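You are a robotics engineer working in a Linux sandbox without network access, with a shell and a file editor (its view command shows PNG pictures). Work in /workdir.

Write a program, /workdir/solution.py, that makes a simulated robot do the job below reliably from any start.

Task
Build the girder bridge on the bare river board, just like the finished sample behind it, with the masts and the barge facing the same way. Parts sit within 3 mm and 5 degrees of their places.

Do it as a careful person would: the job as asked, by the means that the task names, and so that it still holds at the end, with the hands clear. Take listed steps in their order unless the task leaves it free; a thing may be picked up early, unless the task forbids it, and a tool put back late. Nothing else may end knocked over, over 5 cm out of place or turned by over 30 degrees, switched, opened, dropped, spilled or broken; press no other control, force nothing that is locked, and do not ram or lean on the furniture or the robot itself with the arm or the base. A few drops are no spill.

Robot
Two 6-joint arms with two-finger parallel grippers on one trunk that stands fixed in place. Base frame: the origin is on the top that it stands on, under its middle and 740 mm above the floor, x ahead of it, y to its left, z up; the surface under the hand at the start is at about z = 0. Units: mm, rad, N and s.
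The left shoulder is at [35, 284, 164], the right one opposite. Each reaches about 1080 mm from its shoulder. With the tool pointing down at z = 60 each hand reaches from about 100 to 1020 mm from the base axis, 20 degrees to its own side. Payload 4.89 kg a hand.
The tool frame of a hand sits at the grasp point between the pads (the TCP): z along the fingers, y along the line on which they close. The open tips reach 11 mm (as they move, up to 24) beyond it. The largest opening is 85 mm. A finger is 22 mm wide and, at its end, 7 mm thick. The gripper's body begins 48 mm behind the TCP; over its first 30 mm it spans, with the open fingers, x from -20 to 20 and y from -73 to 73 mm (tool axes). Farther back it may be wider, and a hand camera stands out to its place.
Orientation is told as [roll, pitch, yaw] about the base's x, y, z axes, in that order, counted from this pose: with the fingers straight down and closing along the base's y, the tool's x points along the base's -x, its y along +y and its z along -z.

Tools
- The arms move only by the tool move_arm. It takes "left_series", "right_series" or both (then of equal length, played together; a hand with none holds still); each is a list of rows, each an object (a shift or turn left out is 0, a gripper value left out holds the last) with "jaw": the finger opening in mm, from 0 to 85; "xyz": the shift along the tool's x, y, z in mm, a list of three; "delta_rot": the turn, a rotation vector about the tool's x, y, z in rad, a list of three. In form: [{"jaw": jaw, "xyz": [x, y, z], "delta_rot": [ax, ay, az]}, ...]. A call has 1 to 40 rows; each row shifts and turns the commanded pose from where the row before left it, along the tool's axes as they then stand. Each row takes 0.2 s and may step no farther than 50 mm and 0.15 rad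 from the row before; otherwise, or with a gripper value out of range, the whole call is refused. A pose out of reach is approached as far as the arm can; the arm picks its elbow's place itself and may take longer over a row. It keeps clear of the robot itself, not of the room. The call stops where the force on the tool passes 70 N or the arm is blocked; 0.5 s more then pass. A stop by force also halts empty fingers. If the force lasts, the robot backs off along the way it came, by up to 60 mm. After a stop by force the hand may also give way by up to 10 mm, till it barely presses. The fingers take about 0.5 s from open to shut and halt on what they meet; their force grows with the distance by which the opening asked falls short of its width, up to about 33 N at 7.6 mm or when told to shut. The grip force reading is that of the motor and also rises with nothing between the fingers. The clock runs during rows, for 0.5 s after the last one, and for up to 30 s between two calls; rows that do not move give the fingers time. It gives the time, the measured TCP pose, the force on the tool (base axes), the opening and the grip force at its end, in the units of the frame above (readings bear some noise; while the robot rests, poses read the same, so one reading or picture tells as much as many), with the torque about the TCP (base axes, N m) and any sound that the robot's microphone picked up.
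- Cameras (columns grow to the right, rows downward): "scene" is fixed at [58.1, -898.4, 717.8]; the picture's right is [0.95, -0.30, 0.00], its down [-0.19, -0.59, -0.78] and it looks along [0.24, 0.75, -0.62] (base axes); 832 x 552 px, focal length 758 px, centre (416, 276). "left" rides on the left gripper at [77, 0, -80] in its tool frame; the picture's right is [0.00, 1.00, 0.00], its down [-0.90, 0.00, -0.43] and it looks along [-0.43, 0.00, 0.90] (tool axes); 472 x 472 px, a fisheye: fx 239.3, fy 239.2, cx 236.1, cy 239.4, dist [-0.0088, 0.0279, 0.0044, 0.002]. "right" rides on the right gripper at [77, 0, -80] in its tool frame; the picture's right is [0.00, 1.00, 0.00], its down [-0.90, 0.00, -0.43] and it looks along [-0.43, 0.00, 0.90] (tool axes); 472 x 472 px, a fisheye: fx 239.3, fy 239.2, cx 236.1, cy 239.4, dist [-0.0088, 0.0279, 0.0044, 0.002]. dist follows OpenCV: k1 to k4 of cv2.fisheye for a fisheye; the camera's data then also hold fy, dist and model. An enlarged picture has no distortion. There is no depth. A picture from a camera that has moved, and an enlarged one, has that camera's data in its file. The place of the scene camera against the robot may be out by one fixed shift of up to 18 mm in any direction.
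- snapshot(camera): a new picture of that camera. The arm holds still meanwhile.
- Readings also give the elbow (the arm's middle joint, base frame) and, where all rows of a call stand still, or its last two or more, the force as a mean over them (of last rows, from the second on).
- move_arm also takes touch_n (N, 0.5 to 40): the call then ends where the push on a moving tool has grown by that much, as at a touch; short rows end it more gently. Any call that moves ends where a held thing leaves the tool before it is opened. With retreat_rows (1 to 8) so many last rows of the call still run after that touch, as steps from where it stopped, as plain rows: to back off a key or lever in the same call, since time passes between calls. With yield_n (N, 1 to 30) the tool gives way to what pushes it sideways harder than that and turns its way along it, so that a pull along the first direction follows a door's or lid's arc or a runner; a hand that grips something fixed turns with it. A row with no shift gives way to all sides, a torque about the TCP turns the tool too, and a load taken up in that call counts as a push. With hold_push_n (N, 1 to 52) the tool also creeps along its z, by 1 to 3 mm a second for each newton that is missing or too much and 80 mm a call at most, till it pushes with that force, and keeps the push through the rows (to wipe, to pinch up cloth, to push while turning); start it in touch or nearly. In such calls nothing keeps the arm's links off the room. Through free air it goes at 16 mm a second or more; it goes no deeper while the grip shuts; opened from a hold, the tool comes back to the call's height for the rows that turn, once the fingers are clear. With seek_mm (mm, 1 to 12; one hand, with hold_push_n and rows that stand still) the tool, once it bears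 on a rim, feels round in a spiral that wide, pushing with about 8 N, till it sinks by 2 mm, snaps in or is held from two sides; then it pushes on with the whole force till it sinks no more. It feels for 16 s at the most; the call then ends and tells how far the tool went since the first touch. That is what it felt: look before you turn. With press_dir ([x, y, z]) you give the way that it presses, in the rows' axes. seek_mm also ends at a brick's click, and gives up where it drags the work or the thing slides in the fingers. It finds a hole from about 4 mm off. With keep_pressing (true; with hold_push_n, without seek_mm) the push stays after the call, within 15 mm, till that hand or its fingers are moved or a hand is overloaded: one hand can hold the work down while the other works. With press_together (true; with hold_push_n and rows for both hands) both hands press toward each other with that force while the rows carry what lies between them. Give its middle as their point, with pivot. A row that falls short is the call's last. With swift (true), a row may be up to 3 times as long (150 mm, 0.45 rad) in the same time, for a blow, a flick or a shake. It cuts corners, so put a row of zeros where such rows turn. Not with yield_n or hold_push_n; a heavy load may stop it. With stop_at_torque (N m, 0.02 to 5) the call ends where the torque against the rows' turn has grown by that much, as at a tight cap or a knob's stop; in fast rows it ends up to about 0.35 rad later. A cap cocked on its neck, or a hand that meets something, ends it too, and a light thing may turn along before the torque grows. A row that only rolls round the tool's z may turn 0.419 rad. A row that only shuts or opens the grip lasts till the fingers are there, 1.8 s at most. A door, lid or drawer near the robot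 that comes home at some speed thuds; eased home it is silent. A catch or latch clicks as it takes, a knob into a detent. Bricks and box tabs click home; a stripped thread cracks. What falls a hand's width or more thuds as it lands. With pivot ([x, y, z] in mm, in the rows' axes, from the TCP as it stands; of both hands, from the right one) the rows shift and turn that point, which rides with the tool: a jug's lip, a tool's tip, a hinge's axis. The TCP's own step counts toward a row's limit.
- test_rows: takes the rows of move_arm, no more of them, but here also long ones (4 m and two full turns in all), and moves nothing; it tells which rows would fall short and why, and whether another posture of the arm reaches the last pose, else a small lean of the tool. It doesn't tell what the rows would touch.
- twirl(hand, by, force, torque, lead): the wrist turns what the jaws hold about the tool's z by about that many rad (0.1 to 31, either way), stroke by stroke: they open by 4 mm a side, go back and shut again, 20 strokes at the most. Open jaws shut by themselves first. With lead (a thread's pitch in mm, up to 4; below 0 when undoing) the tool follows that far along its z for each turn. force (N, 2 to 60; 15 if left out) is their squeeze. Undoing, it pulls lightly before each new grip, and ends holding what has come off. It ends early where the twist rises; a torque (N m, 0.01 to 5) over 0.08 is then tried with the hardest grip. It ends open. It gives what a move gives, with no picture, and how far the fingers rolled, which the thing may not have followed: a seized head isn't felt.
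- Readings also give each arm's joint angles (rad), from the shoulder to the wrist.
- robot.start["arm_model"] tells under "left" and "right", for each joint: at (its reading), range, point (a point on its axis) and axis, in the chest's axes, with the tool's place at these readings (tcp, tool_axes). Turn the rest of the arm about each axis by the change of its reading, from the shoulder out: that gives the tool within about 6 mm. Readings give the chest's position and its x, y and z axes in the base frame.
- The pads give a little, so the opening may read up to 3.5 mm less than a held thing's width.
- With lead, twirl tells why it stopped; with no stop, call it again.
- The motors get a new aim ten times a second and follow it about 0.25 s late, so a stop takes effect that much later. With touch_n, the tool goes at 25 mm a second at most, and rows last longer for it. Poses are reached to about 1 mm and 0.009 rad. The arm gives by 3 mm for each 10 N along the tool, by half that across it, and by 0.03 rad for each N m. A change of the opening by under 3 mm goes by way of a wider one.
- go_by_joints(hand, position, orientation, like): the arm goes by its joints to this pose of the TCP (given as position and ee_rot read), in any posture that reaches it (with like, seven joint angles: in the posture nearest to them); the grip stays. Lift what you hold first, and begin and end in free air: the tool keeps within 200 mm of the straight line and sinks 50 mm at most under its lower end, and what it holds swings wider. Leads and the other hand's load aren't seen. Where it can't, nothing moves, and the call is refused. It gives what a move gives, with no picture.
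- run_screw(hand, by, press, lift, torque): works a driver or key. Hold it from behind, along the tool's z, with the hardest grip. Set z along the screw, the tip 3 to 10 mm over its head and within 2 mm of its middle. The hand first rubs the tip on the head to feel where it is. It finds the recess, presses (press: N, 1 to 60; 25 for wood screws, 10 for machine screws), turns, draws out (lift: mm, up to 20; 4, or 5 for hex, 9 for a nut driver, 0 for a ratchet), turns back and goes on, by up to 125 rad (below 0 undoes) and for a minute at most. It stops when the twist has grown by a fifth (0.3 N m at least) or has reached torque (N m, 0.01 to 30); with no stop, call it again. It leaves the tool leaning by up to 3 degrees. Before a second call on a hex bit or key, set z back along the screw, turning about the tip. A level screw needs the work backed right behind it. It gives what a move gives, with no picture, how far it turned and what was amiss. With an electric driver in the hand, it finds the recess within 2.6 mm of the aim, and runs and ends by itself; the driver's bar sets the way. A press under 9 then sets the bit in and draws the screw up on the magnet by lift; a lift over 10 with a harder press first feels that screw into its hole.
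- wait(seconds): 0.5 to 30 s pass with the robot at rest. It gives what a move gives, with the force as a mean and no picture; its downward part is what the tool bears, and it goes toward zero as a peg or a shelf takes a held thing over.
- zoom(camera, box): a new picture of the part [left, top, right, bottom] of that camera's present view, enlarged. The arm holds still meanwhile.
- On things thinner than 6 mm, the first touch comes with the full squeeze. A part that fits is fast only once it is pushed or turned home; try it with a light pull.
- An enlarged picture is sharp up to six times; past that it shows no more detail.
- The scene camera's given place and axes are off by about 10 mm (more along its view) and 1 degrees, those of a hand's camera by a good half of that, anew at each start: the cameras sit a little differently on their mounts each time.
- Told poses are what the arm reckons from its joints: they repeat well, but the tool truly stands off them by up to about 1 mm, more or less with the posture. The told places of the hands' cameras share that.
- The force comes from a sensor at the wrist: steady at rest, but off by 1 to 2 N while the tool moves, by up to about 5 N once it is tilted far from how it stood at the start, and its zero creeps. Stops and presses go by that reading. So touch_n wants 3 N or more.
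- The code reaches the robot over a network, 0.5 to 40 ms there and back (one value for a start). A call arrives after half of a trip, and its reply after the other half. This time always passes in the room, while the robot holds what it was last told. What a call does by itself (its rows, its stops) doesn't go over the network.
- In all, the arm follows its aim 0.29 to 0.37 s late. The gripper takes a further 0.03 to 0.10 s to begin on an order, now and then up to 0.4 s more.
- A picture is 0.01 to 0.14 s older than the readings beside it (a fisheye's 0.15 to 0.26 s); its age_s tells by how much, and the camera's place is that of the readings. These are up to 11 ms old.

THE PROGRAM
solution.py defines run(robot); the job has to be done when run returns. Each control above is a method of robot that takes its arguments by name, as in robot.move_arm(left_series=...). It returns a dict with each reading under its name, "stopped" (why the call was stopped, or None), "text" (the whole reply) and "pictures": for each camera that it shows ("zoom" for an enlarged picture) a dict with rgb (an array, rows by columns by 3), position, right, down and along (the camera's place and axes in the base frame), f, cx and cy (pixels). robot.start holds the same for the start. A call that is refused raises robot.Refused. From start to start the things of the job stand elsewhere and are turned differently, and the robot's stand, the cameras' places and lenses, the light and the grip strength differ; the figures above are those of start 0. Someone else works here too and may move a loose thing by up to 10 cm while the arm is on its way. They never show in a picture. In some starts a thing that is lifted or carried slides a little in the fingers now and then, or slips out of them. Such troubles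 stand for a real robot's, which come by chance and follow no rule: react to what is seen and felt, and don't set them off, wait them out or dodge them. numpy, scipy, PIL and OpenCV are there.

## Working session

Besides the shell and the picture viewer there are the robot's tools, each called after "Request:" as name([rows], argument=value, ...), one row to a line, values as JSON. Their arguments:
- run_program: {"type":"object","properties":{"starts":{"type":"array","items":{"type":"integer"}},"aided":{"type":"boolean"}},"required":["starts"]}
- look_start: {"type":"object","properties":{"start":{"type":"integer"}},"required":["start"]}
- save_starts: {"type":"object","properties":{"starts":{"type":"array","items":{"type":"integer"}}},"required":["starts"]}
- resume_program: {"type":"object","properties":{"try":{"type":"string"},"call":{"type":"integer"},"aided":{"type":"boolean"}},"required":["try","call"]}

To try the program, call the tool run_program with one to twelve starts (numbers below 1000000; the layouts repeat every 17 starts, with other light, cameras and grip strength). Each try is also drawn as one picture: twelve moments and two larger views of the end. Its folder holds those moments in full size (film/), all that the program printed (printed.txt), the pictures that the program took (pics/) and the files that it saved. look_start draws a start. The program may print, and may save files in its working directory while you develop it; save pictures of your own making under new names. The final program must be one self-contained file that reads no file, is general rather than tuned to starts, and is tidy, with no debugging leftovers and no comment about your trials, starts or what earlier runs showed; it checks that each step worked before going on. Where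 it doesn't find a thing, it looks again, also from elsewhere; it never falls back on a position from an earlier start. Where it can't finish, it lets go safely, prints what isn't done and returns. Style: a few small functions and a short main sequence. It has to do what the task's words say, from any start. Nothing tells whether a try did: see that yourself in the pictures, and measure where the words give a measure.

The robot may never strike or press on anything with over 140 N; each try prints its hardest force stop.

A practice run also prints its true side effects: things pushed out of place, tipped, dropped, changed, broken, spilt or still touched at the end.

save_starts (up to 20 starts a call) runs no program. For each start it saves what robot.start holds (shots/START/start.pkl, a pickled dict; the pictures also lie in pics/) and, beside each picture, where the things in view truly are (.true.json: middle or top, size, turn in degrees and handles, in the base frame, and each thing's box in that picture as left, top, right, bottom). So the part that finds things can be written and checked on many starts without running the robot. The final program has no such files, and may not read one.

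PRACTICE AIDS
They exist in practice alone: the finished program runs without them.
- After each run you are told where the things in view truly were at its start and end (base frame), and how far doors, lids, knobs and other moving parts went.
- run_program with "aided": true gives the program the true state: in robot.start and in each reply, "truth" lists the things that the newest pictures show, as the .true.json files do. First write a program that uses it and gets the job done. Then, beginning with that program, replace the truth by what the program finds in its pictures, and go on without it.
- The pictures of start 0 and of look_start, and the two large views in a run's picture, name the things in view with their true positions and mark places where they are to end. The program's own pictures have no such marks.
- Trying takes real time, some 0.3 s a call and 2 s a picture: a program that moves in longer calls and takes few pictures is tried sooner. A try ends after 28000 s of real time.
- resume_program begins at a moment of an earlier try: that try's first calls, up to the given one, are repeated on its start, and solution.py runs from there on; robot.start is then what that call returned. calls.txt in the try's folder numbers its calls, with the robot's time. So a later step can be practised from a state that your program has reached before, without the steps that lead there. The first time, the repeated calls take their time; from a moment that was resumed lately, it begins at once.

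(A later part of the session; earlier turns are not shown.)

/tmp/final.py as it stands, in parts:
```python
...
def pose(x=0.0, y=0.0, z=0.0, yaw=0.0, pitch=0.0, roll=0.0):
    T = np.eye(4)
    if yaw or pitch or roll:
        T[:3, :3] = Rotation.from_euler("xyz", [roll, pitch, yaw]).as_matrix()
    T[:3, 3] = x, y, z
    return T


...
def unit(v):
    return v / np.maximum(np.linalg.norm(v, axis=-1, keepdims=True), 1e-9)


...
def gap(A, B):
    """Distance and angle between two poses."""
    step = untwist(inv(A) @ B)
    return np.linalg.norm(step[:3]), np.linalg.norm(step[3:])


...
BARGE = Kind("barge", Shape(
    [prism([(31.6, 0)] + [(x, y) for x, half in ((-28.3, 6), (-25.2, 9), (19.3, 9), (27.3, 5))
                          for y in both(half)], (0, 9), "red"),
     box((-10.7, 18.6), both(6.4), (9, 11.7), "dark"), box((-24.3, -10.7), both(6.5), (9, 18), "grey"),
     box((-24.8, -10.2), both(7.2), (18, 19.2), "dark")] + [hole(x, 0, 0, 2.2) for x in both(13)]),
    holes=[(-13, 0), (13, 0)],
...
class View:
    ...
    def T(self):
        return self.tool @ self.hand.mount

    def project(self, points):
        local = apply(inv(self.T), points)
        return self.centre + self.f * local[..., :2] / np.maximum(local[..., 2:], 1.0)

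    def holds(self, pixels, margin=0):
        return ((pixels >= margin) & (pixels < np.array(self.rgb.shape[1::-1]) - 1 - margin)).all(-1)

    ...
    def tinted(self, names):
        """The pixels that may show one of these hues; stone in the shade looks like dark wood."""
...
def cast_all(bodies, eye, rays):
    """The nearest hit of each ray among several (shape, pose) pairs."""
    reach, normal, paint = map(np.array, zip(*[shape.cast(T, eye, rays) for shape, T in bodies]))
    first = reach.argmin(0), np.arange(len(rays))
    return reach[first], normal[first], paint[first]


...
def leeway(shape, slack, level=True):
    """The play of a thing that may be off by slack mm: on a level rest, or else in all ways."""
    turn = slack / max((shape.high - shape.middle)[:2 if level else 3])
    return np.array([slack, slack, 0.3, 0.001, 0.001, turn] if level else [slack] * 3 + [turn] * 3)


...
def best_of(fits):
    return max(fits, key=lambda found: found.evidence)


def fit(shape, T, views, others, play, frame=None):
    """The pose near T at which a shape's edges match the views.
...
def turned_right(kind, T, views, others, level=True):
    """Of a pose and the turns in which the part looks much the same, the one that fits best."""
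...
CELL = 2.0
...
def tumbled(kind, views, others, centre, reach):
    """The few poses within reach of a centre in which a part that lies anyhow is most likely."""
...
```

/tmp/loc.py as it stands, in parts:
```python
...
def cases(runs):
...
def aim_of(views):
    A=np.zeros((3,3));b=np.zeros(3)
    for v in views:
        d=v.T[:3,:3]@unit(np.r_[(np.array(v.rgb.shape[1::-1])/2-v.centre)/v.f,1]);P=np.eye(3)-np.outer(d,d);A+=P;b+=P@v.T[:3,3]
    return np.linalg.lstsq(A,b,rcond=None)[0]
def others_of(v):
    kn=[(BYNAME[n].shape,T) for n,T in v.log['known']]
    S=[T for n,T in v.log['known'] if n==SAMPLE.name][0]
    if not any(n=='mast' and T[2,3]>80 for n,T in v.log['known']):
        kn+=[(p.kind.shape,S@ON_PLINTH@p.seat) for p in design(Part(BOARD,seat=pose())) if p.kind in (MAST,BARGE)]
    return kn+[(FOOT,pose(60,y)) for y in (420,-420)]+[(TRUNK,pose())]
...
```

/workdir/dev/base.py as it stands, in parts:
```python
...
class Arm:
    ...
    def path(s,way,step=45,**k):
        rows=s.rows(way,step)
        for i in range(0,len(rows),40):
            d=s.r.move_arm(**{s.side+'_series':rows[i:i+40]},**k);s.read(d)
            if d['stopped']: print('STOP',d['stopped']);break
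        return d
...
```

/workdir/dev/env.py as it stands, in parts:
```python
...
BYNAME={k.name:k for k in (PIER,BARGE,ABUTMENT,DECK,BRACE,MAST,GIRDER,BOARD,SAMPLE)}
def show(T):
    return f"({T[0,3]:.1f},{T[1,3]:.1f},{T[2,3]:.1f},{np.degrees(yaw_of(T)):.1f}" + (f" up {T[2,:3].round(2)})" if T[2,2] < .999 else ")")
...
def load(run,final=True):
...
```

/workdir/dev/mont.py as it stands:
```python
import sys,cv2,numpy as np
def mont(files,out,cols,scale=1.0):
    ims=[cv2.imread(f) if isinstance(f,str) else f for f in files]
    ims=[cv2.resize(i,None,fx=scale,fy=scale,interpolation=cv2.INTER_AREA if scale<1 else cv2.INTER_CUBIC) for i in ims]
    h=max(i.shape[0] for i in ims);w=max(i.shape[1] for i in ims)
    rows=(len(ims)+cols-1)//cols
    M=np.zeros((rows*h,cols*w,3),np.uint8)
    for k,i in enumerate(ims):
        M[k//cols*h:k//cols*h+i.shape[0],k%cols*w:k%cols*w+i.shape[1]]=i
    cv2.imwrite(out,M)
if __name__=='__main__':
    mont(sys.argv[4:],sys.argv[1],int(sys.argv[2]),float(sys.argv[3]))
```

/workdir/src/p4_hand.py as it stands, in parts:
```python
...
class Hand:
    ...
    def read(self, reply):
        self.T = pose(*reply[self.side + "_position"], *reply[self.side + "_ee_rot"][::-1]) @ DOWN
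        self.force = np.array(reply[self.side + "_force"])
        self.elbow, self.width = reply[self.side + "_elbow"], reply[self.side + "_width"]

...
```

View /tmp/v.png

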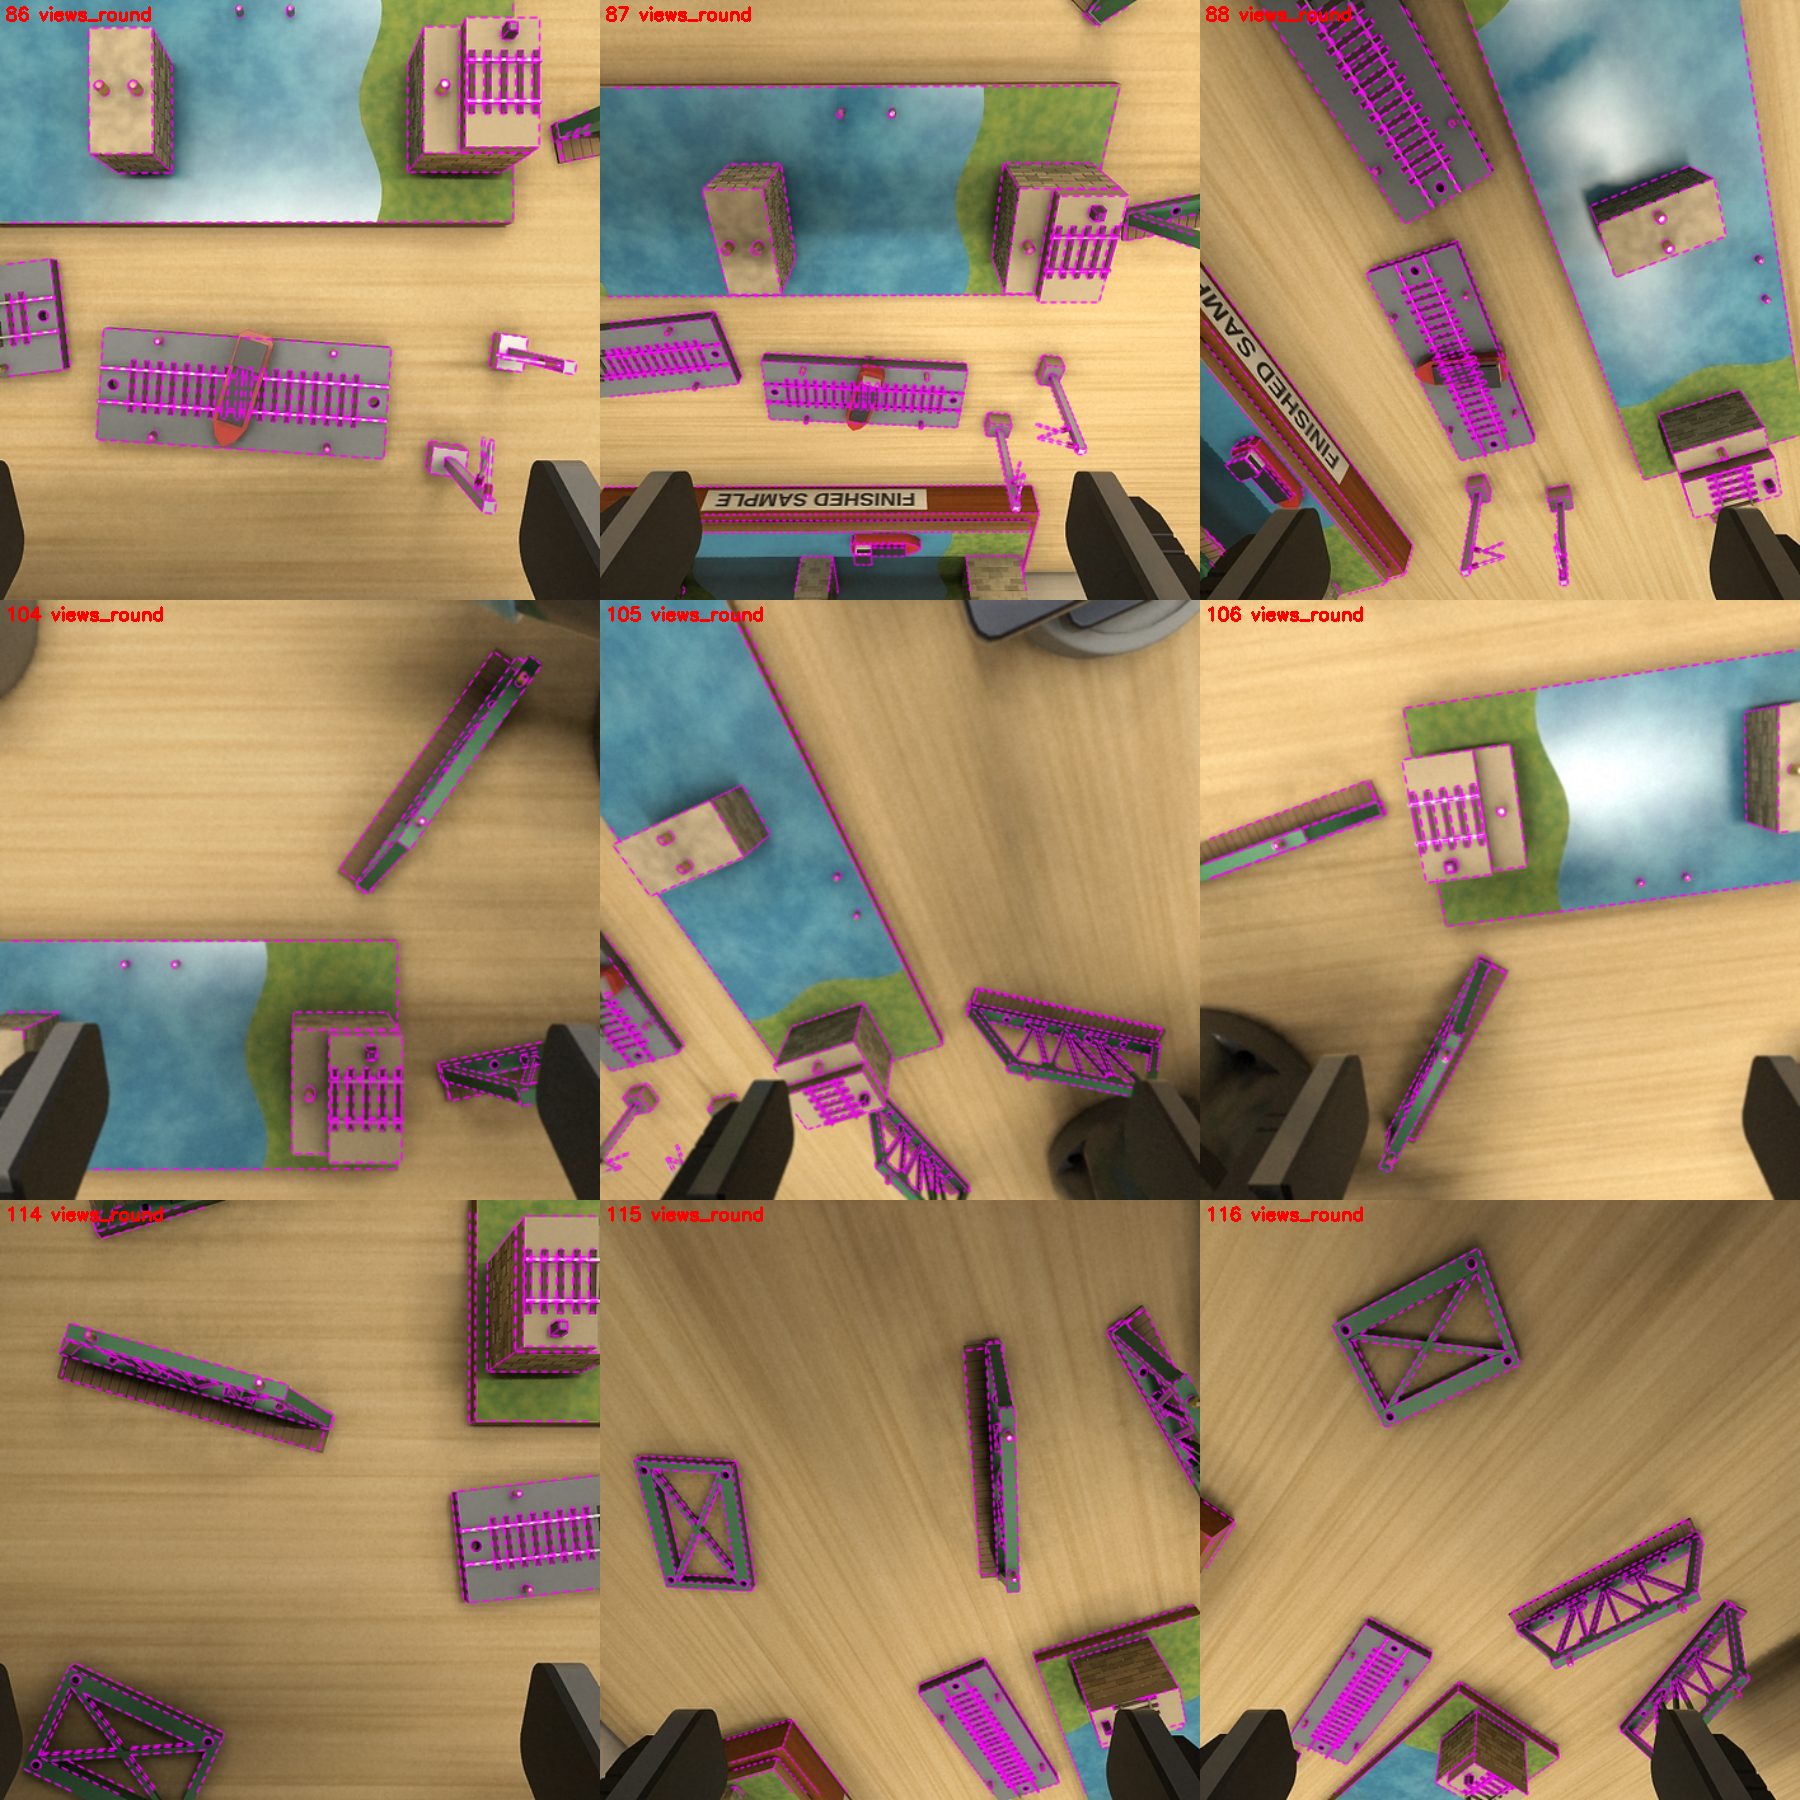

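```bash
cd /workdir; grep -c "locate barge" runs/*/log.txt | grep -v ":0"; cat > /tmp/loc2.py <<'EOF'
import sys; sys.path.insert(0,'/tmp'); sys.path.insert(0,'/workdir/dev')
import env; from env import *
from loc import cases, aim_of, others_of
mode=sys.argv[1]
def new_matter(hues, views, others, low, size):
    cells = (low + CELL * np.indices(size).reshape(3, -1).T).astype(np.float32)
    ayes, votes = np.zeros((2, len(cells)), np.float32)
    for view in views:
        eye, coarse = view.T[:3, 3], np.indices(np.add(view.rgb.shape[:2], 3) // 4)
        flat = (4 * coarse[::-1].reshape(2, -1).T + 1.5 - view.centre) / view.f
        rays = unit(np.c_[flat, np.ones(len(flat))]) @ view.T[:3, :3].T
        reach, _, paint = cast_all([*others, *view.blocking], eye, rays)
        pixels = view.project(cells)
        inside = np.flatnonzero(view.holds(pixels))
        columns, rows = np.rint(pixels[inside]).astype(int).T
        dist=np.linalg.norm(cells[inside] - eye, axis=1)
        def seen_for(hs): return dist < ndimage.minimum_filter(np.where(np.isin(paint, hs), 0, reach).reshape(coarse.shape[1:]), 3)[rows // 4, columns // 4] + 6
        red,grey=view.tinted(['red'])[rows, columns],view.tinted(['grey'])[rows, columns]
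        if mode=='A':   # grey abstains
            seen=seen_for(['red'])&~grey; aye=seen&red
        elif mode=='B': # grey counts where no grey is known
            seen=np.where(grey,seen_for(hues),seen_for(['red'])); aye=seen&(red|grey)
        elif mode=='C': # only red masks
            seen=seen_for(['red']); aye=seen&red
        votes[inside] += seen; ayes[inside] += aye
    return ((ayes + 0.3) / (votes + 0.9)).reshape(size) ** 2
if mode!='O': env.new_matter=new_matter
want=[a.split(':') for a in sys.argv[2:]]
for run in dict.fromkeys(w[0] for w in want):
  for run,V,ids,kind,T0,l in cases([run]):
    if len(ids)<2 or kind is not BARGE or not ([run] in want or [run,str(ids[-1]+1)] in want): continue
    views=[V[i] for i in ids]; aim=aim_of(views); out=[]; env.note=lambda *a: out.append(' '.join(str(round(x,2) if isinstance(x,float) else x) for x in a))
    old=max(re.findall(r'(\([^()]*\)) (-?\d\.\d\d)',l),key=lambda x:x[1])
    t=time.time(); oth=others_of(views[-1]); Ts=tumbled(kind,views,oth,aim,170)
    fs=[turned_right(kind,T,views,oth,level=False) for T in Ts]; f=best_of(fs) if fs else None
    print(mode,run[4:],ids[-1]+1,len(ids),'OLD',*old,'NEW',f and show(f.T),f and f'{f.match:.2f} {f.evidence:.0f}',f'{time.time()-t:.0f}s rough{len(out)}',out[0].split(')')[-1] if out else '',flush=True)
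    for v in views: v.rgb=v.file; v.__dict__.pop('hues',None)
EOF
export OMP_NUM_THREADS=1 OPENBLAS_NUM_THREADS=1
C="030_start92:92 030_start92:917 030_start92:104 030_start92:245 030_start95:306 030_start95:335 030_start95:371 019_start67"
(python /tmp/loc2.py A $C > /tmp/lA.txt 2>&1 &  python /tmp/loc2.py B $C > /tmp/lB.txt 2>&1; wait); cat /tmp/lA.txt /tmp/lB.txt
```

```text
runs/016_start42/log.txt:1
runs/017_start45/log.txt:12
runs/017_start46/log.txt:3
runs/017_start48/log.txt:5
runs/017_start49/log.txt:1
runs/017_start51/log.txt:1
runs/017_start52/log.txt:2
runs/017_start53/log.txt:5
runs/017_start54/log.txt:2
runs/017_start55/log.txt:1
runs/019_start59/log.txt:3
runs/019_start62/log.txt:1
runs/019_start63/log.txt:1
runs/019_start66/log.txt:1
runs/019_start67/log.txt:1
runs/021_start69/log.txt:1
runs/021_start80/log.txt:1
runs/030_start100/log.txt:1
runs/030_start76/log.txt:1
runs/030_start81/log.txt:1
runs/030_start92/log.txt:61
runs/030_start95/log.txt:11
A start92 92 6 OLD (476.3,17.8,105.8,76.6 up [-0.01  1.    0.04]) 0.50 NEW (372.3,99.8,12.9,-17.9) 0.87 97 12s rough2  0.38711342 10 0.87
A start92 104 6 OLD (487.5,84.5,104.0,-179.4 up [ 1.    0.04 -0.01]) 0.47 NEW (372.3,100.4,13.2,-17.9) 0.81 76 10s rough2  0.46086967 9 0.81
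A start92 245 6 OLD (567.5,21.9,52.2,-48.7 up [-0.02 -1.   -0.06]) 0.53 NEW None None 3s rough0 
A start92 917 6 OLD (241.8,-25.9,69.4,-2.9) 0.77 NEW (241.8,-26.1,69.4,-2.9) 0.77 75 11s rough2  0.41337556 12 0.77
A start95 306 6 OLD (274.4,164.0,12.3,57.2) 0.77 NEW (274.5,164.0,12.3,56.9) 0.76 52 12s rough2  0.35209057 12 0.76
A start95 335 6 OLD (287.2,-183.8,-0.9,-127.9) 0.77 NEW (287.2,-183.9,-1.0,-127.9) 0.77 66 10s rough2  0.34426266 12 0.77
A start95 371 6 OLD (273.0,-185.5,-0.9,-151.3) 0.78 NEW (273.0,-185.5,-0.9,-151.3) 0.77 74 10s rough2  0.34806168 12 0.77
A start67 214 6 OLD (488.6,-64.9,8.2,-98.0 up [-0.02  1.    0.  ]) 0.77 NEW (488.6,-64.9,8.2,-93.4 up [-0.02  1.    0.  ]) 0.77 67 9s rough2  0.5962508 8 0.77
B start92 92 6 OLD (476.3,17.8,105.8,76.6 up [-0.01  1.    0.04]) 0.50 NEW (372.3,99.8,12.9,-17.9) 0.87 97 14s rough4  0.3579106 12 0.17
B start92 104 6 OLD (487.5,84.5,104.0,-179.4 up [ 1.    0.04 -0.01]) 0.47 NEW (372.4,100.5,13.2,-17.8) 0.81 76 11s rough2  0.44999552 8 0.81
B start92 245 6 OLD (567.5,21.9,52.2,-48.7 up [-0.02 -1.   -0.06]) 0.53 NEW (518.6,115.6,65.1,-91.3 up [-0.22 -0.15 -0.96]) 0.51 -0 13s rough2  0.31546962 12 0.48
B start92 917 6 OLD (241.8,-25.9,69.4,-2.9) 0.77 NEW (241.8,-26.0,69.4,-2.9) 0.77 75 11s rough2  0.4077319 11 0.77
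B start95 306 6 OLD (274.4,164.0,12.3,57.2) 0.77 NEW (274.7,163.9,12.1,56.9 up [ 0.02 -0.05  1.  ]) 0.76 52 10s rough2  0.57770944 8 0.76
B start95 335 6 OLD (287.2,-183.8,-0.9,-127.9) 0.77 NEW (287.1,-183.8,-0.9,-128.0) 0.77 66 8s rough2  0.6543878 9 0.77
B start95 371 6 OLD (273.0,-185.5,-0.9,-151.3) 0.78 NEW (273.0,-185.5,-0.9,-151.3) 0.77 74 8s rough2  0.6477642 9 0.77
B start67 214 6 OLD (488.6,-64.9,8.2,-98.0 up [-0.02  1.    0.  ]) 0.77 NEW (488.6,-64.9,8.2,-94.5 up [-0.02  1.    0.  ]) 0.77 67 9s rough2  0.6128343 8 0.78
```

```bash
cd /workdir; export OMP_NUM_THREADS=1 OPENBLAS_NUM_THREADS=1
C="016_start42 017_start46 017_start48 017_start49 017_start51 017_start52 017_start53 017_start54 017_start55 019_start59 019_start62 019_start63 019_start66 021_start69 021_start80 030_start100 030_start76 030_start81"
(timeout 550 python /tmp/loc2.py A $C > /tmp/lA.txt 2>&1 &  timeout 550 python /tmp/loc2.py B $C > /tmp/lB.txt 2>&1; wait); cat /tmp/lA.txt /tmp/lB.txt | sort -k2,3 -s | cut -c1-200
```

```text
A start100 97 6 OLD (564.7,-50.0,0.5,-102.5) 0.83 NEW (564.7,-50.0,0.5,-102.5) 0.83 94 13s rough2  0.39490628 8 0.83
B start100 97 6 OLD (564.7,-50.0,0.5,-102.5) 0.83 NEW (564.7,-50.0,0.5,-102.5) 0.83 94 13s rough2  0.67171997 9 0.84
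A start42 94 6 OLD (525.9,8.8,0.3,-77.0) 0.85 NEW (525.9,8.8,0.3,-76.9) 0.85 99 10s rough2  0.3805495 10 0.85
B start42 94 6 OLD (525.9,8.8,0.3,-77.0) 0.85 NEW (525.9,8.8,0.3,-76.9) 0.85 98 9s rough2  0.61739147 8 0.85
A start46 149 6 OLD (527.1,-124.8,16.3,61.0 up [-0.23  0.04 -0.97]) 0.82 NEW (527.1,-124.6,16.4,60.9 up [-0.23  0.04 -0.97]) 0.84 67 8s rough2  0.73505133 8 0.84
B start46 149 6 OLD (527.1,-124.8,16.3,61.0 up [-0.23  0.04 -0.97]) 0.82 NEW (527.1,-124.6,16.4,60.9 up [-0.23  0.04 -0.97]) 0.84 67 9s rough2  0.7344608 8 0.84
A start46 177 6 OLD (437.4,8.9,0.0,105.3) 0.88 NEW (437.4,8.8,0.0,105.3) 0.88 112 9s rough2  0.3729638 10 0.88
B start46 177 6 OLD (437.4,8.9,0.0,105.3) 0.88 NEW (437.4,8.9,0.0,105.3) 0.89 113 9s rough2  0.6223 9 0.88
A start46 97 6 OLD (357.7,75.4,12.7,52.7) 0.84 NEW (357.7,75.4,12.7,52.7) 0.84 90 8s rough2  0.38675493 12 0.84
B start46 97 6 OLD (357.7,75.4,12.7,52.7) 0.84 NEW (357.7,75.4,12.7,52.7) 0.84 90 8s rough2  0.64946854 8 0.84
A start48 128 6 OLD (367.6,-34.2,15.8,-60.9 up [-0.23 -0.06 -0.97]) 0.83 NEW (367.6,-34.3,15.9,-60.8 up [-0.23 -0.06 -0.97]) 0.84 69 9s rough2  0.73109424 8 0.84
B start48 128 6 OLD (367.6,-34.2,15.8,-60.9 up [-0.23 -0.06 -0.97]) 0.83 NEW (367.6,-34.3,15.9,-60.9 up [-0.23 -0.06 -0.97]) 0.84 69 9s rough2  0.73619807 9 0.84
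A start48 156 6 OLD (336.7,-23.4,8.6,-20.6 up [ 0. -1.  0.]) 0.89 NEW (336.7,-23.4,8.6,-22.1 up [ 0. -1.  0.]) 0.89 93 9s rough2  0.6573378 9 0.88
B start48 156 6 OLD (336.7,-23.4,8.6,-20.6 up [ 0. -1.  0.]) 0.89 NEW (336.7,-23.4,8.6,-22.2 up [ 0. -1.  0.]) 0.89 93 8s rough2  0.65434545 8 0.89
A start48 184 6 OLD (228.5,74.7,12.4,74.4) 0.80 NEW (228.4,74.7,12.4,74.4) 0.80 77 10s rough2  0.3899873 11 0.8
B start48 184 6 OLD (228.5,74.7,12.4,74.4) 0.80 NEW (228.4,74.7,12.4,74.4) 0.80 77 9s rough2  0.6319869 8 0.8
A start48 216 6 OLD (372.7,-125.8,15.2,120.0 up [-0.23  0.01 -0.97]) 0.85 NEW (372.6,-125.6,15.4,120.1 up [-0.23  0.02 -0.97]) 0.88 76 9s rough2  0.6531284 8 0.85
B start48 216 6 OLD (372.7,-125.8,15.2,120.0 up [-0.23  0.01 -0.97]) 0.85 NEW (372.6,-125.6,15.4,120.1 up [-0.23  0.02 -0.97]) 0.88 76 9s rough2  0.655555 9 0.87
A start48 95 6 OLD (194.7,58.2,12.4,95.2) 0.79 NEW (195.0,58.3,12.2,95.4) 0.80 79 9s rough2  0.36540204 12 0.79
B start48 95 6 OLD (194.7,58.2,12.4,95.2) 0.79 NEW (195.0,58.3,12.3,95.4) 0.80 79 9s rough2  0.58348167 9 0.79
A start49 65 6 OLD (501.2,-392.4,-0.1,-169.8) 0.85 NEW (501.2,-392.4,-0.1,-169.8) 0.85 94 9s rough2  0.34247196 8 0.85
B start49 65 6 OLD (501.2,-392.4,-0.1,-169.8) 0.85 NEW (501.2,-392.4,-0.1,-169.8) 0.85 94 9s rough2  0.585665 9 0.85
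A start51 95 6 OLD (248.6,14.2,12.2,91.1) 0.77 NEW (248.5,14.2,12.2,91.1) 0.77 71 12s rough2  0.35425308 12 0.77
B start51 95 6 OLD (248.6,14.2,12.2,91.1) 0.77 NEW (248.5,14.2,12.2,91.1) 0.77 71 10s rough2  0.60342956 9 0.77
A start52 103 6 OLD (402.5,42.1,7.5,130.0 up [0.19 0.26 0.95]) 0.82 NEW (402.5,42.1,7.5,130.0 up [0.19 0.27 0.94]) 0.81 87 11s rough2  0.4323428 11 0.74
B start52 103 6 OLD (402.5,42.1,7.5,130.0 up [0.19 0.26 0.95]) 0.82 NEW (402.5,42.1,7.5,130.0 up [0.19 0.26 0.95]) 0.81 87 10s rough2  0.64520234 8 0.72
A start52 97 6 OLD (403.1,42.3,7.0,129.5 up [0.2  0.2  0.96]) 0.75 NEW (403.1,42.3,7.0,129.6 up [0.2  0.21 0.96]) 0.75 63 10s rough2  0.5121588 8 0.73
B start52 97 6 OLD (403.1,42.3,7.0,129.5 up [0.2  0.2  0.96]) 0.75 NEW (403.1,42.3,7.0,129.5 up [0.2  0.21 0.96]) 0.74 61 10s rough2  0.66647345 9 0.73
A start53 116 6 OLD (401.5,43.6,7.7,137.7 up [0.23 0.18 0.96]) 0.75 NEW (401.5,43.6,7.8,137.9 up [0.23 0.19 0.95]) 0.75 61 10s rough2  0.4754689 8 0.74
B start53 116 6 OLD (401.5,43.6,7.7,137.7 up [0.23 0.18 0.96]) 0.75 NEW (401.5,43.6,7.7,137.7 up [0.23 0.18 0.96]) 0.75 61 10s rough2  0.6394661 8 0.73
A start53 122 6 OLD (612.4,62.4,51.1,-90.3 up [ 0.01  0.75 -0.66]) 0.69 NEW (401.2,43.5,8.3,138.2 up [0.23 0.2  0.95]) 0.76 74 11s rough2  0.38203084 12 0.63
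B start53 122 6 OLD (612.4,62.4,51.1,-90.3 up [ 0.01  0.75 -0.66]) 0.69 NEW (401.2,43.5,8.3,138.2 up [0.23 0.2  0.95]) 0.76 74 10s rough2  0.6093234 9 0.74
A start53 128 6 OLD (401.9,43.3,7.9,137.6 up [0.22 0.17 0.96]) 0.74 NEW (401.8,43.5,7.9,137.7 up [0.23 0.17 0.96]) 0.74 53 10s rough2  0.47175336 9 0.43
B start53 128 6 OLD (401.9,43.3,7.9,137.6 up [0.22 0.17 0.96]) 0.74 NEW (401.7,43.6,7.8,137.7 up [0.23 0.17 0.96]) 0.74 54 10s rough2  0.59812754 8 0.74
A start53 134 6 OLD (401.7,43.6,7.6,137.8 up [0.22 0.2  0.96]) 0.71 NEW (401.7,43.6,7.6,137.8 up [0.22 0.19 0.96]) 0.72 52 10s rough2  0.55106497 8 0.71
B start53 134 6 OLD (401.7,43.6,7.6,137.8 up [0.22 0.2  0.96]) 0.71 NEW (401.7,43.6,7.6,137.8 up [0.22 0.19 0.96]) 0.72 51 11s rough2  0.6000579 9 0.71
A start53 140 6 OLD (401.2,43.7,7.8,137.9 up [0.23 0.18 0.96]) 0.73 NEW (401.2,43.7,7.8,137.9 up [0.23 0.18 0.96]) 0.73 59 10s rough2  0.44145897 9 0.72
B start53 140 6 OLD (401.2,43.7,7.8,137.9 up [0.23 0.18 0.96]) 0.73 NEW (401.2,43.7,7.9,137.9 up [0.23 0.18 0.96]) 0.73 60 11s rough2  0.6022356 8 0.73
A start54 123 6 OLD (238.0,-64.2,-0.1,95.5) 0.83 NEW (238.0,-64.2,-0.1,95.5) 0.84 93 13s rough2  0.36155725 12 0.83
B start54 123 6 OLD (238.0,-64.2,-0.1,95.5) 0.83 NEW (238.0,-64.2,-0.1,95.5) 0.83 93 12s rough2  0.6612153 8 0.83
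A start54 97 6 OLD (375.0,22.9,12.5,132.2) 0.84 NEW (375.0,22.9,12.5,132.2) 0.84 78 13s rough2  0.32122558 12 0.84
B start54 97 6 OLD (375.0,22.9,12.5,132.2) 0.84 NEW (375.0,22.8,12.6,132.2) 0.84 79 10s rough2  0.6274249 8 0.84
A start55 98 6 OLD (137.4,-436.5,-0.6,-164.1) 0.78 NEW (137.4,-436.2,-0.8,-164.4) 0.35 -0 11s rough2  0.25479805 12 0.21
B start55 98 6 OLD (137.4,-436.5,-0.6,-164.1) 0.78 NEW (145.0,-429.3,2.9,-101.3 up [-0.    0.05  1.  ]) 0.45 -0 16s rough4  0.2803127 12 0.4
A start59 117 6 OLD (291.9,67.7,14.7,104.5 up [0.01 0.31 0.95]) 0.79 NEW (291.9,67.7,14.7,104.5 up [0.01 0.31 0.95]) 0.79 74 10s rough2  0.527918 8 0.79
B start59 117 6 OLD (291.9,67.7,14.7,104.5 up [0.01 0.31 0.95]) 0.79 NEW (291.6,67.5,15.2,104.4 up [-0.01  0.36  0.93]) 0.80 76 10s rough2  0.6358134 8 0.79
A start59 143 6 OLD (230.3,217.2,1.0,122.4) 0.87 NEW (230.3,217.2,1.0,122.4) 0.87 109 11s rough2  0.4066653 8 0.87
B start59 143 6 OLD (230.3,217.2,1.0,122.4) 0.87 NEW (230.3,217.2,1.0,122.4) 0.87 108 10s rough2  0.6115137 8 0.87
A start59 163 6 OLD (255.2,260.0,0.9,77.4) 0.82 NEW (255.2,260.0,0.9,77.4) 0.82 75 12s rough2  0.32943946 12 0.82
B start59 163 6 OLD (255.2,260.0,0.9,77.4) 0.82 NEW (255.2,260.0,0.9,77.4) 0.82 75 11s rough2  0.6176752 8 0.82
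A start62 128 6 OLD (463.0,-122.2,0.4,-38.8) 0.90 NEW (463.0,-122.2,0.4,-38.8) 0.90 113 11s rough2  0.40638617 8 0.9
B start62 128 6 OLD (463.0,-122.2,0.4,-38.8) 0.90 NEW (463.0,-122.2,0.4,-38.8) 0.90 113 11s rough2  0.628942 8 0.9
A start63 97 6 OLD (410.1,87.5,10.7,29.0) 0.80 NEW (410.0,87.5,10.8,28.9 up [-0.04  0.02  1.  ]) 0.79 79 13s rough2  0.42014968 12 0.8
B start63 97 6 OLD (410.1,87.5,10.7,29.0) 0.80 NEW (410.1,87.5,10.7,29.0) 0.80 81 12s rough2  0.58376604 9 0.79
A start66 97 6 OLD (570.4,-52.6,-0.3,-95.0) 0.80 NEW (570.4,-52.6,-0.3,-95.0) 0.80 87 12s rough2  0.3915173 9 0.8
B start66 97 6 OLD (570.4,-52.6,-0.3,-95.0) 0.80 NEW (570.4,-52.6,-0.3,-95.0) 0.80 87 12s rough2  0.68680215 8 0.8
A start69 100 6 OLD (241.3,87.2,9.2,-139.7 up [ 0.    1.   -0.01]) 0.90 NEW (241.3,87.2,9.2,-145.8 up [ 0.    1.   -0.01]) 0.90 107 12s rough2  0.6150293 8 0.9
B start69 100 6 OLD (241.3,87.2,9.2,-139.7 up [ 0.    1.   -0.01]) 0.90 NEW (241.3,87.2,9.2,-139.7 up [ 0.    1.   -0.01]) 0.90 106 11s rough2  0.6287793 8 0.9
A start76 100 6 OLD (275.4,63.0,12.3,90.1) 0.78 NEW (275.3,63.0,12.3,89.9) 0.78 74 11s rough2  0.42534006 10 0.77
B start76 100 6 OLD (275.4,63.0,12.3,90.1) 0.78 NEW (275.4,63.0,12.3,90.1) 0.78 74 12s rough2  0.62201214 8 0.77
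A start80 100 6 OLD (276.3,62.0,11.9,90.6) 0.81 NEW (276.3,62.0,11.9,90.6) 0.81 85 13s rough2  0.40309587 10 0.81
B start80 100 6 OLD (276.3,62.0,11.9,90.6) 0.81 NEW (276.1,62.0,11.9,90.5) 0.82 87 12s rough2  0.6250949 8 0.81
A start81 95 6 OLD (550.3,-157.4,0.2,-107.0) 0.84 NEW (550.3,-157.4,0.3,-107.0) 0.84 94 12s rough2  0.41048637 9 0.84
B start81 95 6 OLD (550.3,-157.4,0.2,-107.0) 0.84 NEW (550.3,-157.4,0.3,-107.0) 0.84 94 12s rough2  0.66155523 8 0.84
```

```bash
cd /workdir; cat > /tmp/stk.py <<'EOF'
import sys; sys.path.insert(0,'/tmp'); sys.path.insert(0,'/workdir/dev')
import env; from env import *
from loc import others_of
for run in sys.argv[1:]:
    V,_=load(run);out=[]
    for l in open(f'/workdir/runs/{run}/log.txt'):
        m=re.match(r'\[c\d+ v(\d+) \S+\s+stock (barge|mast) \(([-\d.]+),([-\d.]+),([-\d.]+),([-\d.]+)',l)
        if m:
            n=int(m[1]);ids=[]
            while V[n-1].who=='take_stock' and len(ids)<14: n-=1;ids.append(n)
            k=BYNAME[m[2]];T=pose(*map(float,m.groups()[2:5]),np.radians(float(m[6])))
            oth=[b for b in others_of(V[ids[0]]) if gap(b[1],T)[0]>10]
            f=fit(k.shape,T,[V[i] for i in ids],oth,leeway(k.shape,1))
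            out.append(f'{m[2]}({T[0,3]:.0f},{T[1,3]:.0f}) {f.match:.2f}/{f.sought:.0f}/{f.evidence:.0f}')
            for i in ids: V[i].rgb=V[i].file
    print(run,' '.join(out),flush=True)
EOF
export OMP_NUM_THREADS=1 OPENBLAS_NUM_THREADS=1
(python /tmp/stk.py $(cd runs; ls -d 030_*) > /tmp/sA.txt 2>&1 & python /tmp/stk.py $(cd runs; ls -d 021_*) > /tmp/sB.txt 2>&1; wait); cat /tmp/sA.txt /tmp/sB.txt
```

```text
030_start100 barge(554,-109) 0.80/189/47 mast(488,71) 0.87/108/34 mast(541,143) 0.83/154/44
030_start101 barge(543,-18) 0.80/177/45 mast(455,149) 0.86/126/40 mast(535,110) 0.82/149/40
030_start76 barge(538,-88) 0.77/197/44 mast(486,55) 0.76/112/23 mast(534,81) 0.81/117/31
030_start77 barge(550,-163) 0.77/177/39 mast(503,83) 0.87/99/32 mast(550,-18) 0.84/160/47
030_start79 barge(472,-40) 0.82/174/46 mast(405,270) 0.87/92/30 mast(456,228) 0.83/147/41
030_start81 barge(550,-256) 0.76/182/38 mast(464,182) 0.75/131/25 mast(561,-68) 0.77/151/34
030_start82 barge(438,-150) 0.70/168/25 mast(379,30) 0.80/145/36 mast(412,130) 0.81/156/41
030_start86 barge(532,-134) 0.77/177/39 mast(532,162) 0.79/147/36 mast(565,95) 0.77/155/35
030_start91 barge(485,-679) 0.87/168/53 mast(483,-307) 0.83/114/32 mast(557,-443) 0.87/145/47
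030_start92 barge(456,-57) 0.77/198/43 mast(412,206) 0.77/146/33 mast(356,238) 0.74/138/26 barge(582,351) 0.82/6/2 barge(568,423) 0.35/134/-0 barge(500,454) 0.71/11/2 barge(230,580) 0.46/142/-0
030_start95 barge(508,5) 0.76/189/39 mast(430,212) 0.73/114/20 mast(449,160) 0.68/93/12
030_start97 barge(541,-158) 0.77/163/36 mast(548,194) 0.77/161/35 mast(556,94) 0.76/147/31
021_start68 barge(484,-287) 0.71/190/30 mast(476,17) 0.81/128/34 mast(505,110) 0.87/162/52
021_start69 barge(531,-134) 0.77/179/40 mast(532,162) 0.82/149/40 mast(565,95) 0.83/161/45
021_start70 barge(480,-187) 0.79/167/40 mast(443,265) 0.73/118/21 mast(560,110) 0.74/154/29
021_start71 barge(558,-82) 0.71/208/32 mast(531,59) 0.76/124/26 mast(539,-18) 0.73/136/25
021_start72 barge(541,-236) 0.71/178/29 mast(490,62) 0.84/152/44 mast(523,19) 0.83/152/42
021_start73 barge(529,-97) 0.73/197/35 mast(526,201) 0.79/131/31 mast(519,89) 0.85/111/33
021_start74 barge(485,-679) 0.83/168/47 mast(483,-308) 0.84/117/34 mast(556,-444) 0.88/148/49
021_start75 barge(456,-57) 0.75/196/39 mast(412,206) 0.83/145/41 mast(356,239) 0.78/132/31
021_start78 barge(508,5) 0.79/186/45 mast(429,212) 0.89/119/41 mast(449,160) 0.86/94/29
021_start80 barge(540,-156) 0.79/165/39 mast(547,196) 0.84/160/46 mast(555,96) 0.84/135/39
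021_start83 barge(553,-109) 0.79/186/45 mast(488,70) 0.88/112/37 mast(541,142) 0.84/155/45
021_start84 barge(542,-19) 0.76/177/37 mast(454,149) 0.82/126/35 mast(534,110) 0.78/148/34
```

```bash
cd /workdir; cat > /tmp/sl.py <<'EOF'
import re,glob,numpy as np
for f in sorted(glob.glob('/workdir/runs/01[5-9]_start*/log.txt')+glob.glob('/workdir/runs/02[01]_start*/log.txt')+glob.glob('/workdir/runs/030*/log.txt')):
    L=open(f).read().split('\n'); kind=None; loads=[]; ev=[]
    for l in L:
        m=re.search(r'\] pick (\w+) (\w+).*lean (\S+)',l)
        if m: kind=m[1];lean=m[3];loads=[];ev=[]
        m=re.search(r'\[c(\d+) .*load \[(.*)\] (\S+) (\S+)',l)
        if m: loads.append((int(m[1]),np.array(m[2].split(),float),float(m[3]),float(m[4])))
        if 'felt' in l: ev.append('felt')
        if ' aside' in l: ev.append('aside')
        if 'meeting' in l: ev.append('meet')
        m=re.search(r'down \[(.*?)\]',l)
        if m: ev.append('down%.1f'%float(m[1].split()[2]))
        if ('checkpoint' in l or 'TROUBLE' in l) and loads:
            g={}
            for c,d,mt,e in loads: g.setdefault(c,[]).append((d,mt,e))
            ch=[]
            for c,x in g.items():
                best=None
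                for (d,mt,e),lead in zip(x,(0,.03,.06,.08)):
                    if best is None or mt>=best[1]+lead and e>best[2]: best=(d,mt,e)
                ch.append(best)
            if any(abs(d[2])>2.5 or abs(d[4])>1.5 or abs(d[0])>1.5 for d,_,_ in ch):
                print(f.split('/')[-2],kind,lean,' '.join(f'[{d[0]:.1f} {d[2]:.1f} {d[4]:.1f} m{mt}]' for d,mt,e in ch),*ev,'OK' if 'checkpoint' in l else l.split('TROUBLE')[1][:50])
            loads=[]
EOF
python /tmp/sl.py | sort -k2,2 -s
```

```text
Traceback (most recent call last):
  File "/tmp/sl.py", line 8, in <module>
    if m: loads.append((int(m[1]),np.array(m[2].split(),float),float(m[3]),float(m[4])))
                                                                           ~~~~~^^^^^^
ValueError: could not convert string to float: '['
```

```bash
cd /workdir; sed -i "s/load \\\\\[(.\*)\\\\\] (\\\\S+) (\\\\S+)/load \\\\[([^\\\\]]*)\\\\] ([-\\\\d.]+) ([-\\\\d.]+)/" /tmp/sl.py; grep -n "load " /tmp/sl.py; python /tmp/sl.py | sort -k2,2 -s
```

```text
7:        m=re.search(r'\[c(\d+) .*load \[([^\]]*)\] ([-\d.]+) ([-\d.]+)',l)
030_start82 abutment 0.3 [1.5 6.6 0.7 m0.83] [0.1 -0.5 0.6 m0.93] down0.2 OK
030_start95 barge 0.89 [0.5 1.3 -3.7 m0.78] [-0.0 0.8 -0.0 m0.88] meet aside down0.2 OK
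021_start74 brace 0.0 [0.0 4.7 -0.2 m0.95] [0.0 -0.1 -0.0 m0.97] down-0.0 OK
021_start83 brace 0.0 [-0.0 3.3 -0.1 m0.96] [-0.1 0.1 -0.0 m0.96] down0.1 OK
030_start92 brace 0.0 [-0.0 2.7 0.1 m0.87] [-0.0 -0.0 0.0 m0.94] down0.0 OK
030_start95 brace 0.0 [-0.0 3.8 0.1 m0.97] [-0.0 -0.0 -0.0 m0.97] down-0.1 OK
030_start79 deck 0.0 [-0.0 4.3 -0.1 m0.95] [-0.0 0.0 -0.1 m0.94] down0.2 OK
030_start82 deck 0.0 [-0.0 5.3 0.1 m0.96] [-0.0 0.0 0.0 m0.94] down0.1 OK
019_start63 girder 0.0 [-0.0 3.7 0.0 m0.81] [-0.0 0.1 -0.1 m0.78] down0.1 OK
021_start70 girder 0.0 [0.0 5.7 -0.0 m0.86] [0.0 -0.0 0.0 m0.83] down-0.0 OK
021_start80 girder 0.0 [-0.0 3.7 -0.2 m0.91] [-0.0 0.1 -0.2 m0.92] down-0.7 OK
021_start83 girder 0.0 [0.0 5.8 0.2 m0.89] [0.0 0.0 0.1 m0.91] down0.2 OK
030_start101 girder 0.0 [0.0 2.8 0.1 m0.81] [-0.0 -2.1 0.0 m0.81] down-1.0 OK
030_start86 girder 0.0 [0.0 4.5 0.1 m0.88] [0.0 0.1 0.1 m0.88] down-1.3 OK
030_start86 girder 0.0 [3.2 14.2 -11.4 m0.9] [0.0 -1.3 -0.0 m0.83] down-5.3  the girder has left the fingers or meets nothing
030_start92 girder 0.0 [-1.6 -4.0 18.7 m0.68] [-0.0 3.4 -0.1 m0.76] down-4.9  the girder has left the fingers or meets nothing
030_start92 girder 0.0 [-2.3 5.8 4.5 m0.88] down-4.9 aside OK
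030_start92 girder 0.0 [0.0 4.7 0.0 m0.78] [-0.0 0.1 -0.1 m0.83] down-0.4 OK
030_start95 girder 0.0 [0.8 3.5 1.5 m0.81] [-0.1 0.8 -1.7 m0.78] down0.0 OK
030_start95 girder 0.55 [0.0 15.2 0.1 m0.76] [0.0 -3.6 0.2 m0.81] down-1.3  the girder does not sit in its place
030_start95 girder 0.54 [-1.6 1.0 3.8 m0.91] [0.0 0.0 0.0 m0.8] meet aside down-0.4 OK
030_start95 girder 0.0 [0.0 5.2 0.1 m0.81] [0.0 0.0 0.1 m0.9] down-0.2 OK
019_start60 mast 0.0 [-0.0 0.1 -0.1 m0.86] [0.0 3.6 0.1 m0.85] down0.8 OK
021_start70 mast 0.0 [-0.0 2.6 0.0 m0.8] [-0.0 -0.0 0.1 m0.83] down0.2 OK
021_start74 mast 0.0 [-0.0 2.9 -0.0 m0.89] [0.0 -0.1 0.1 m0.95] down-0.1 OK
021_start80 mast 0.0 [-0.0 3.2 -0.2 m0.9] [-0.0 -0.0 -0.0 m0.94] down0.2 OK
030_start100 mast 0.0 [0.0 2.6 0.1 m0.91] [-0.0 0.1 -0.0 m0.91] down-0.2 OK
030_start86 mast 0.0 [0.0 2.8 0.1 m0.94] [-0.0 0.2 -0.1 m0.94] down-0.7 OK
019_start58 pier 0.0 [-0.9 6.4 0.2 m0.93] [0.0 -0.0 0.4 m0.92] down-0.5 OK
030_start100 pier 0.0 [-0.0 0.2 -0.1 m0.92] [-0.2 25.9 -0.4 m0.88] down0.1 OK
```

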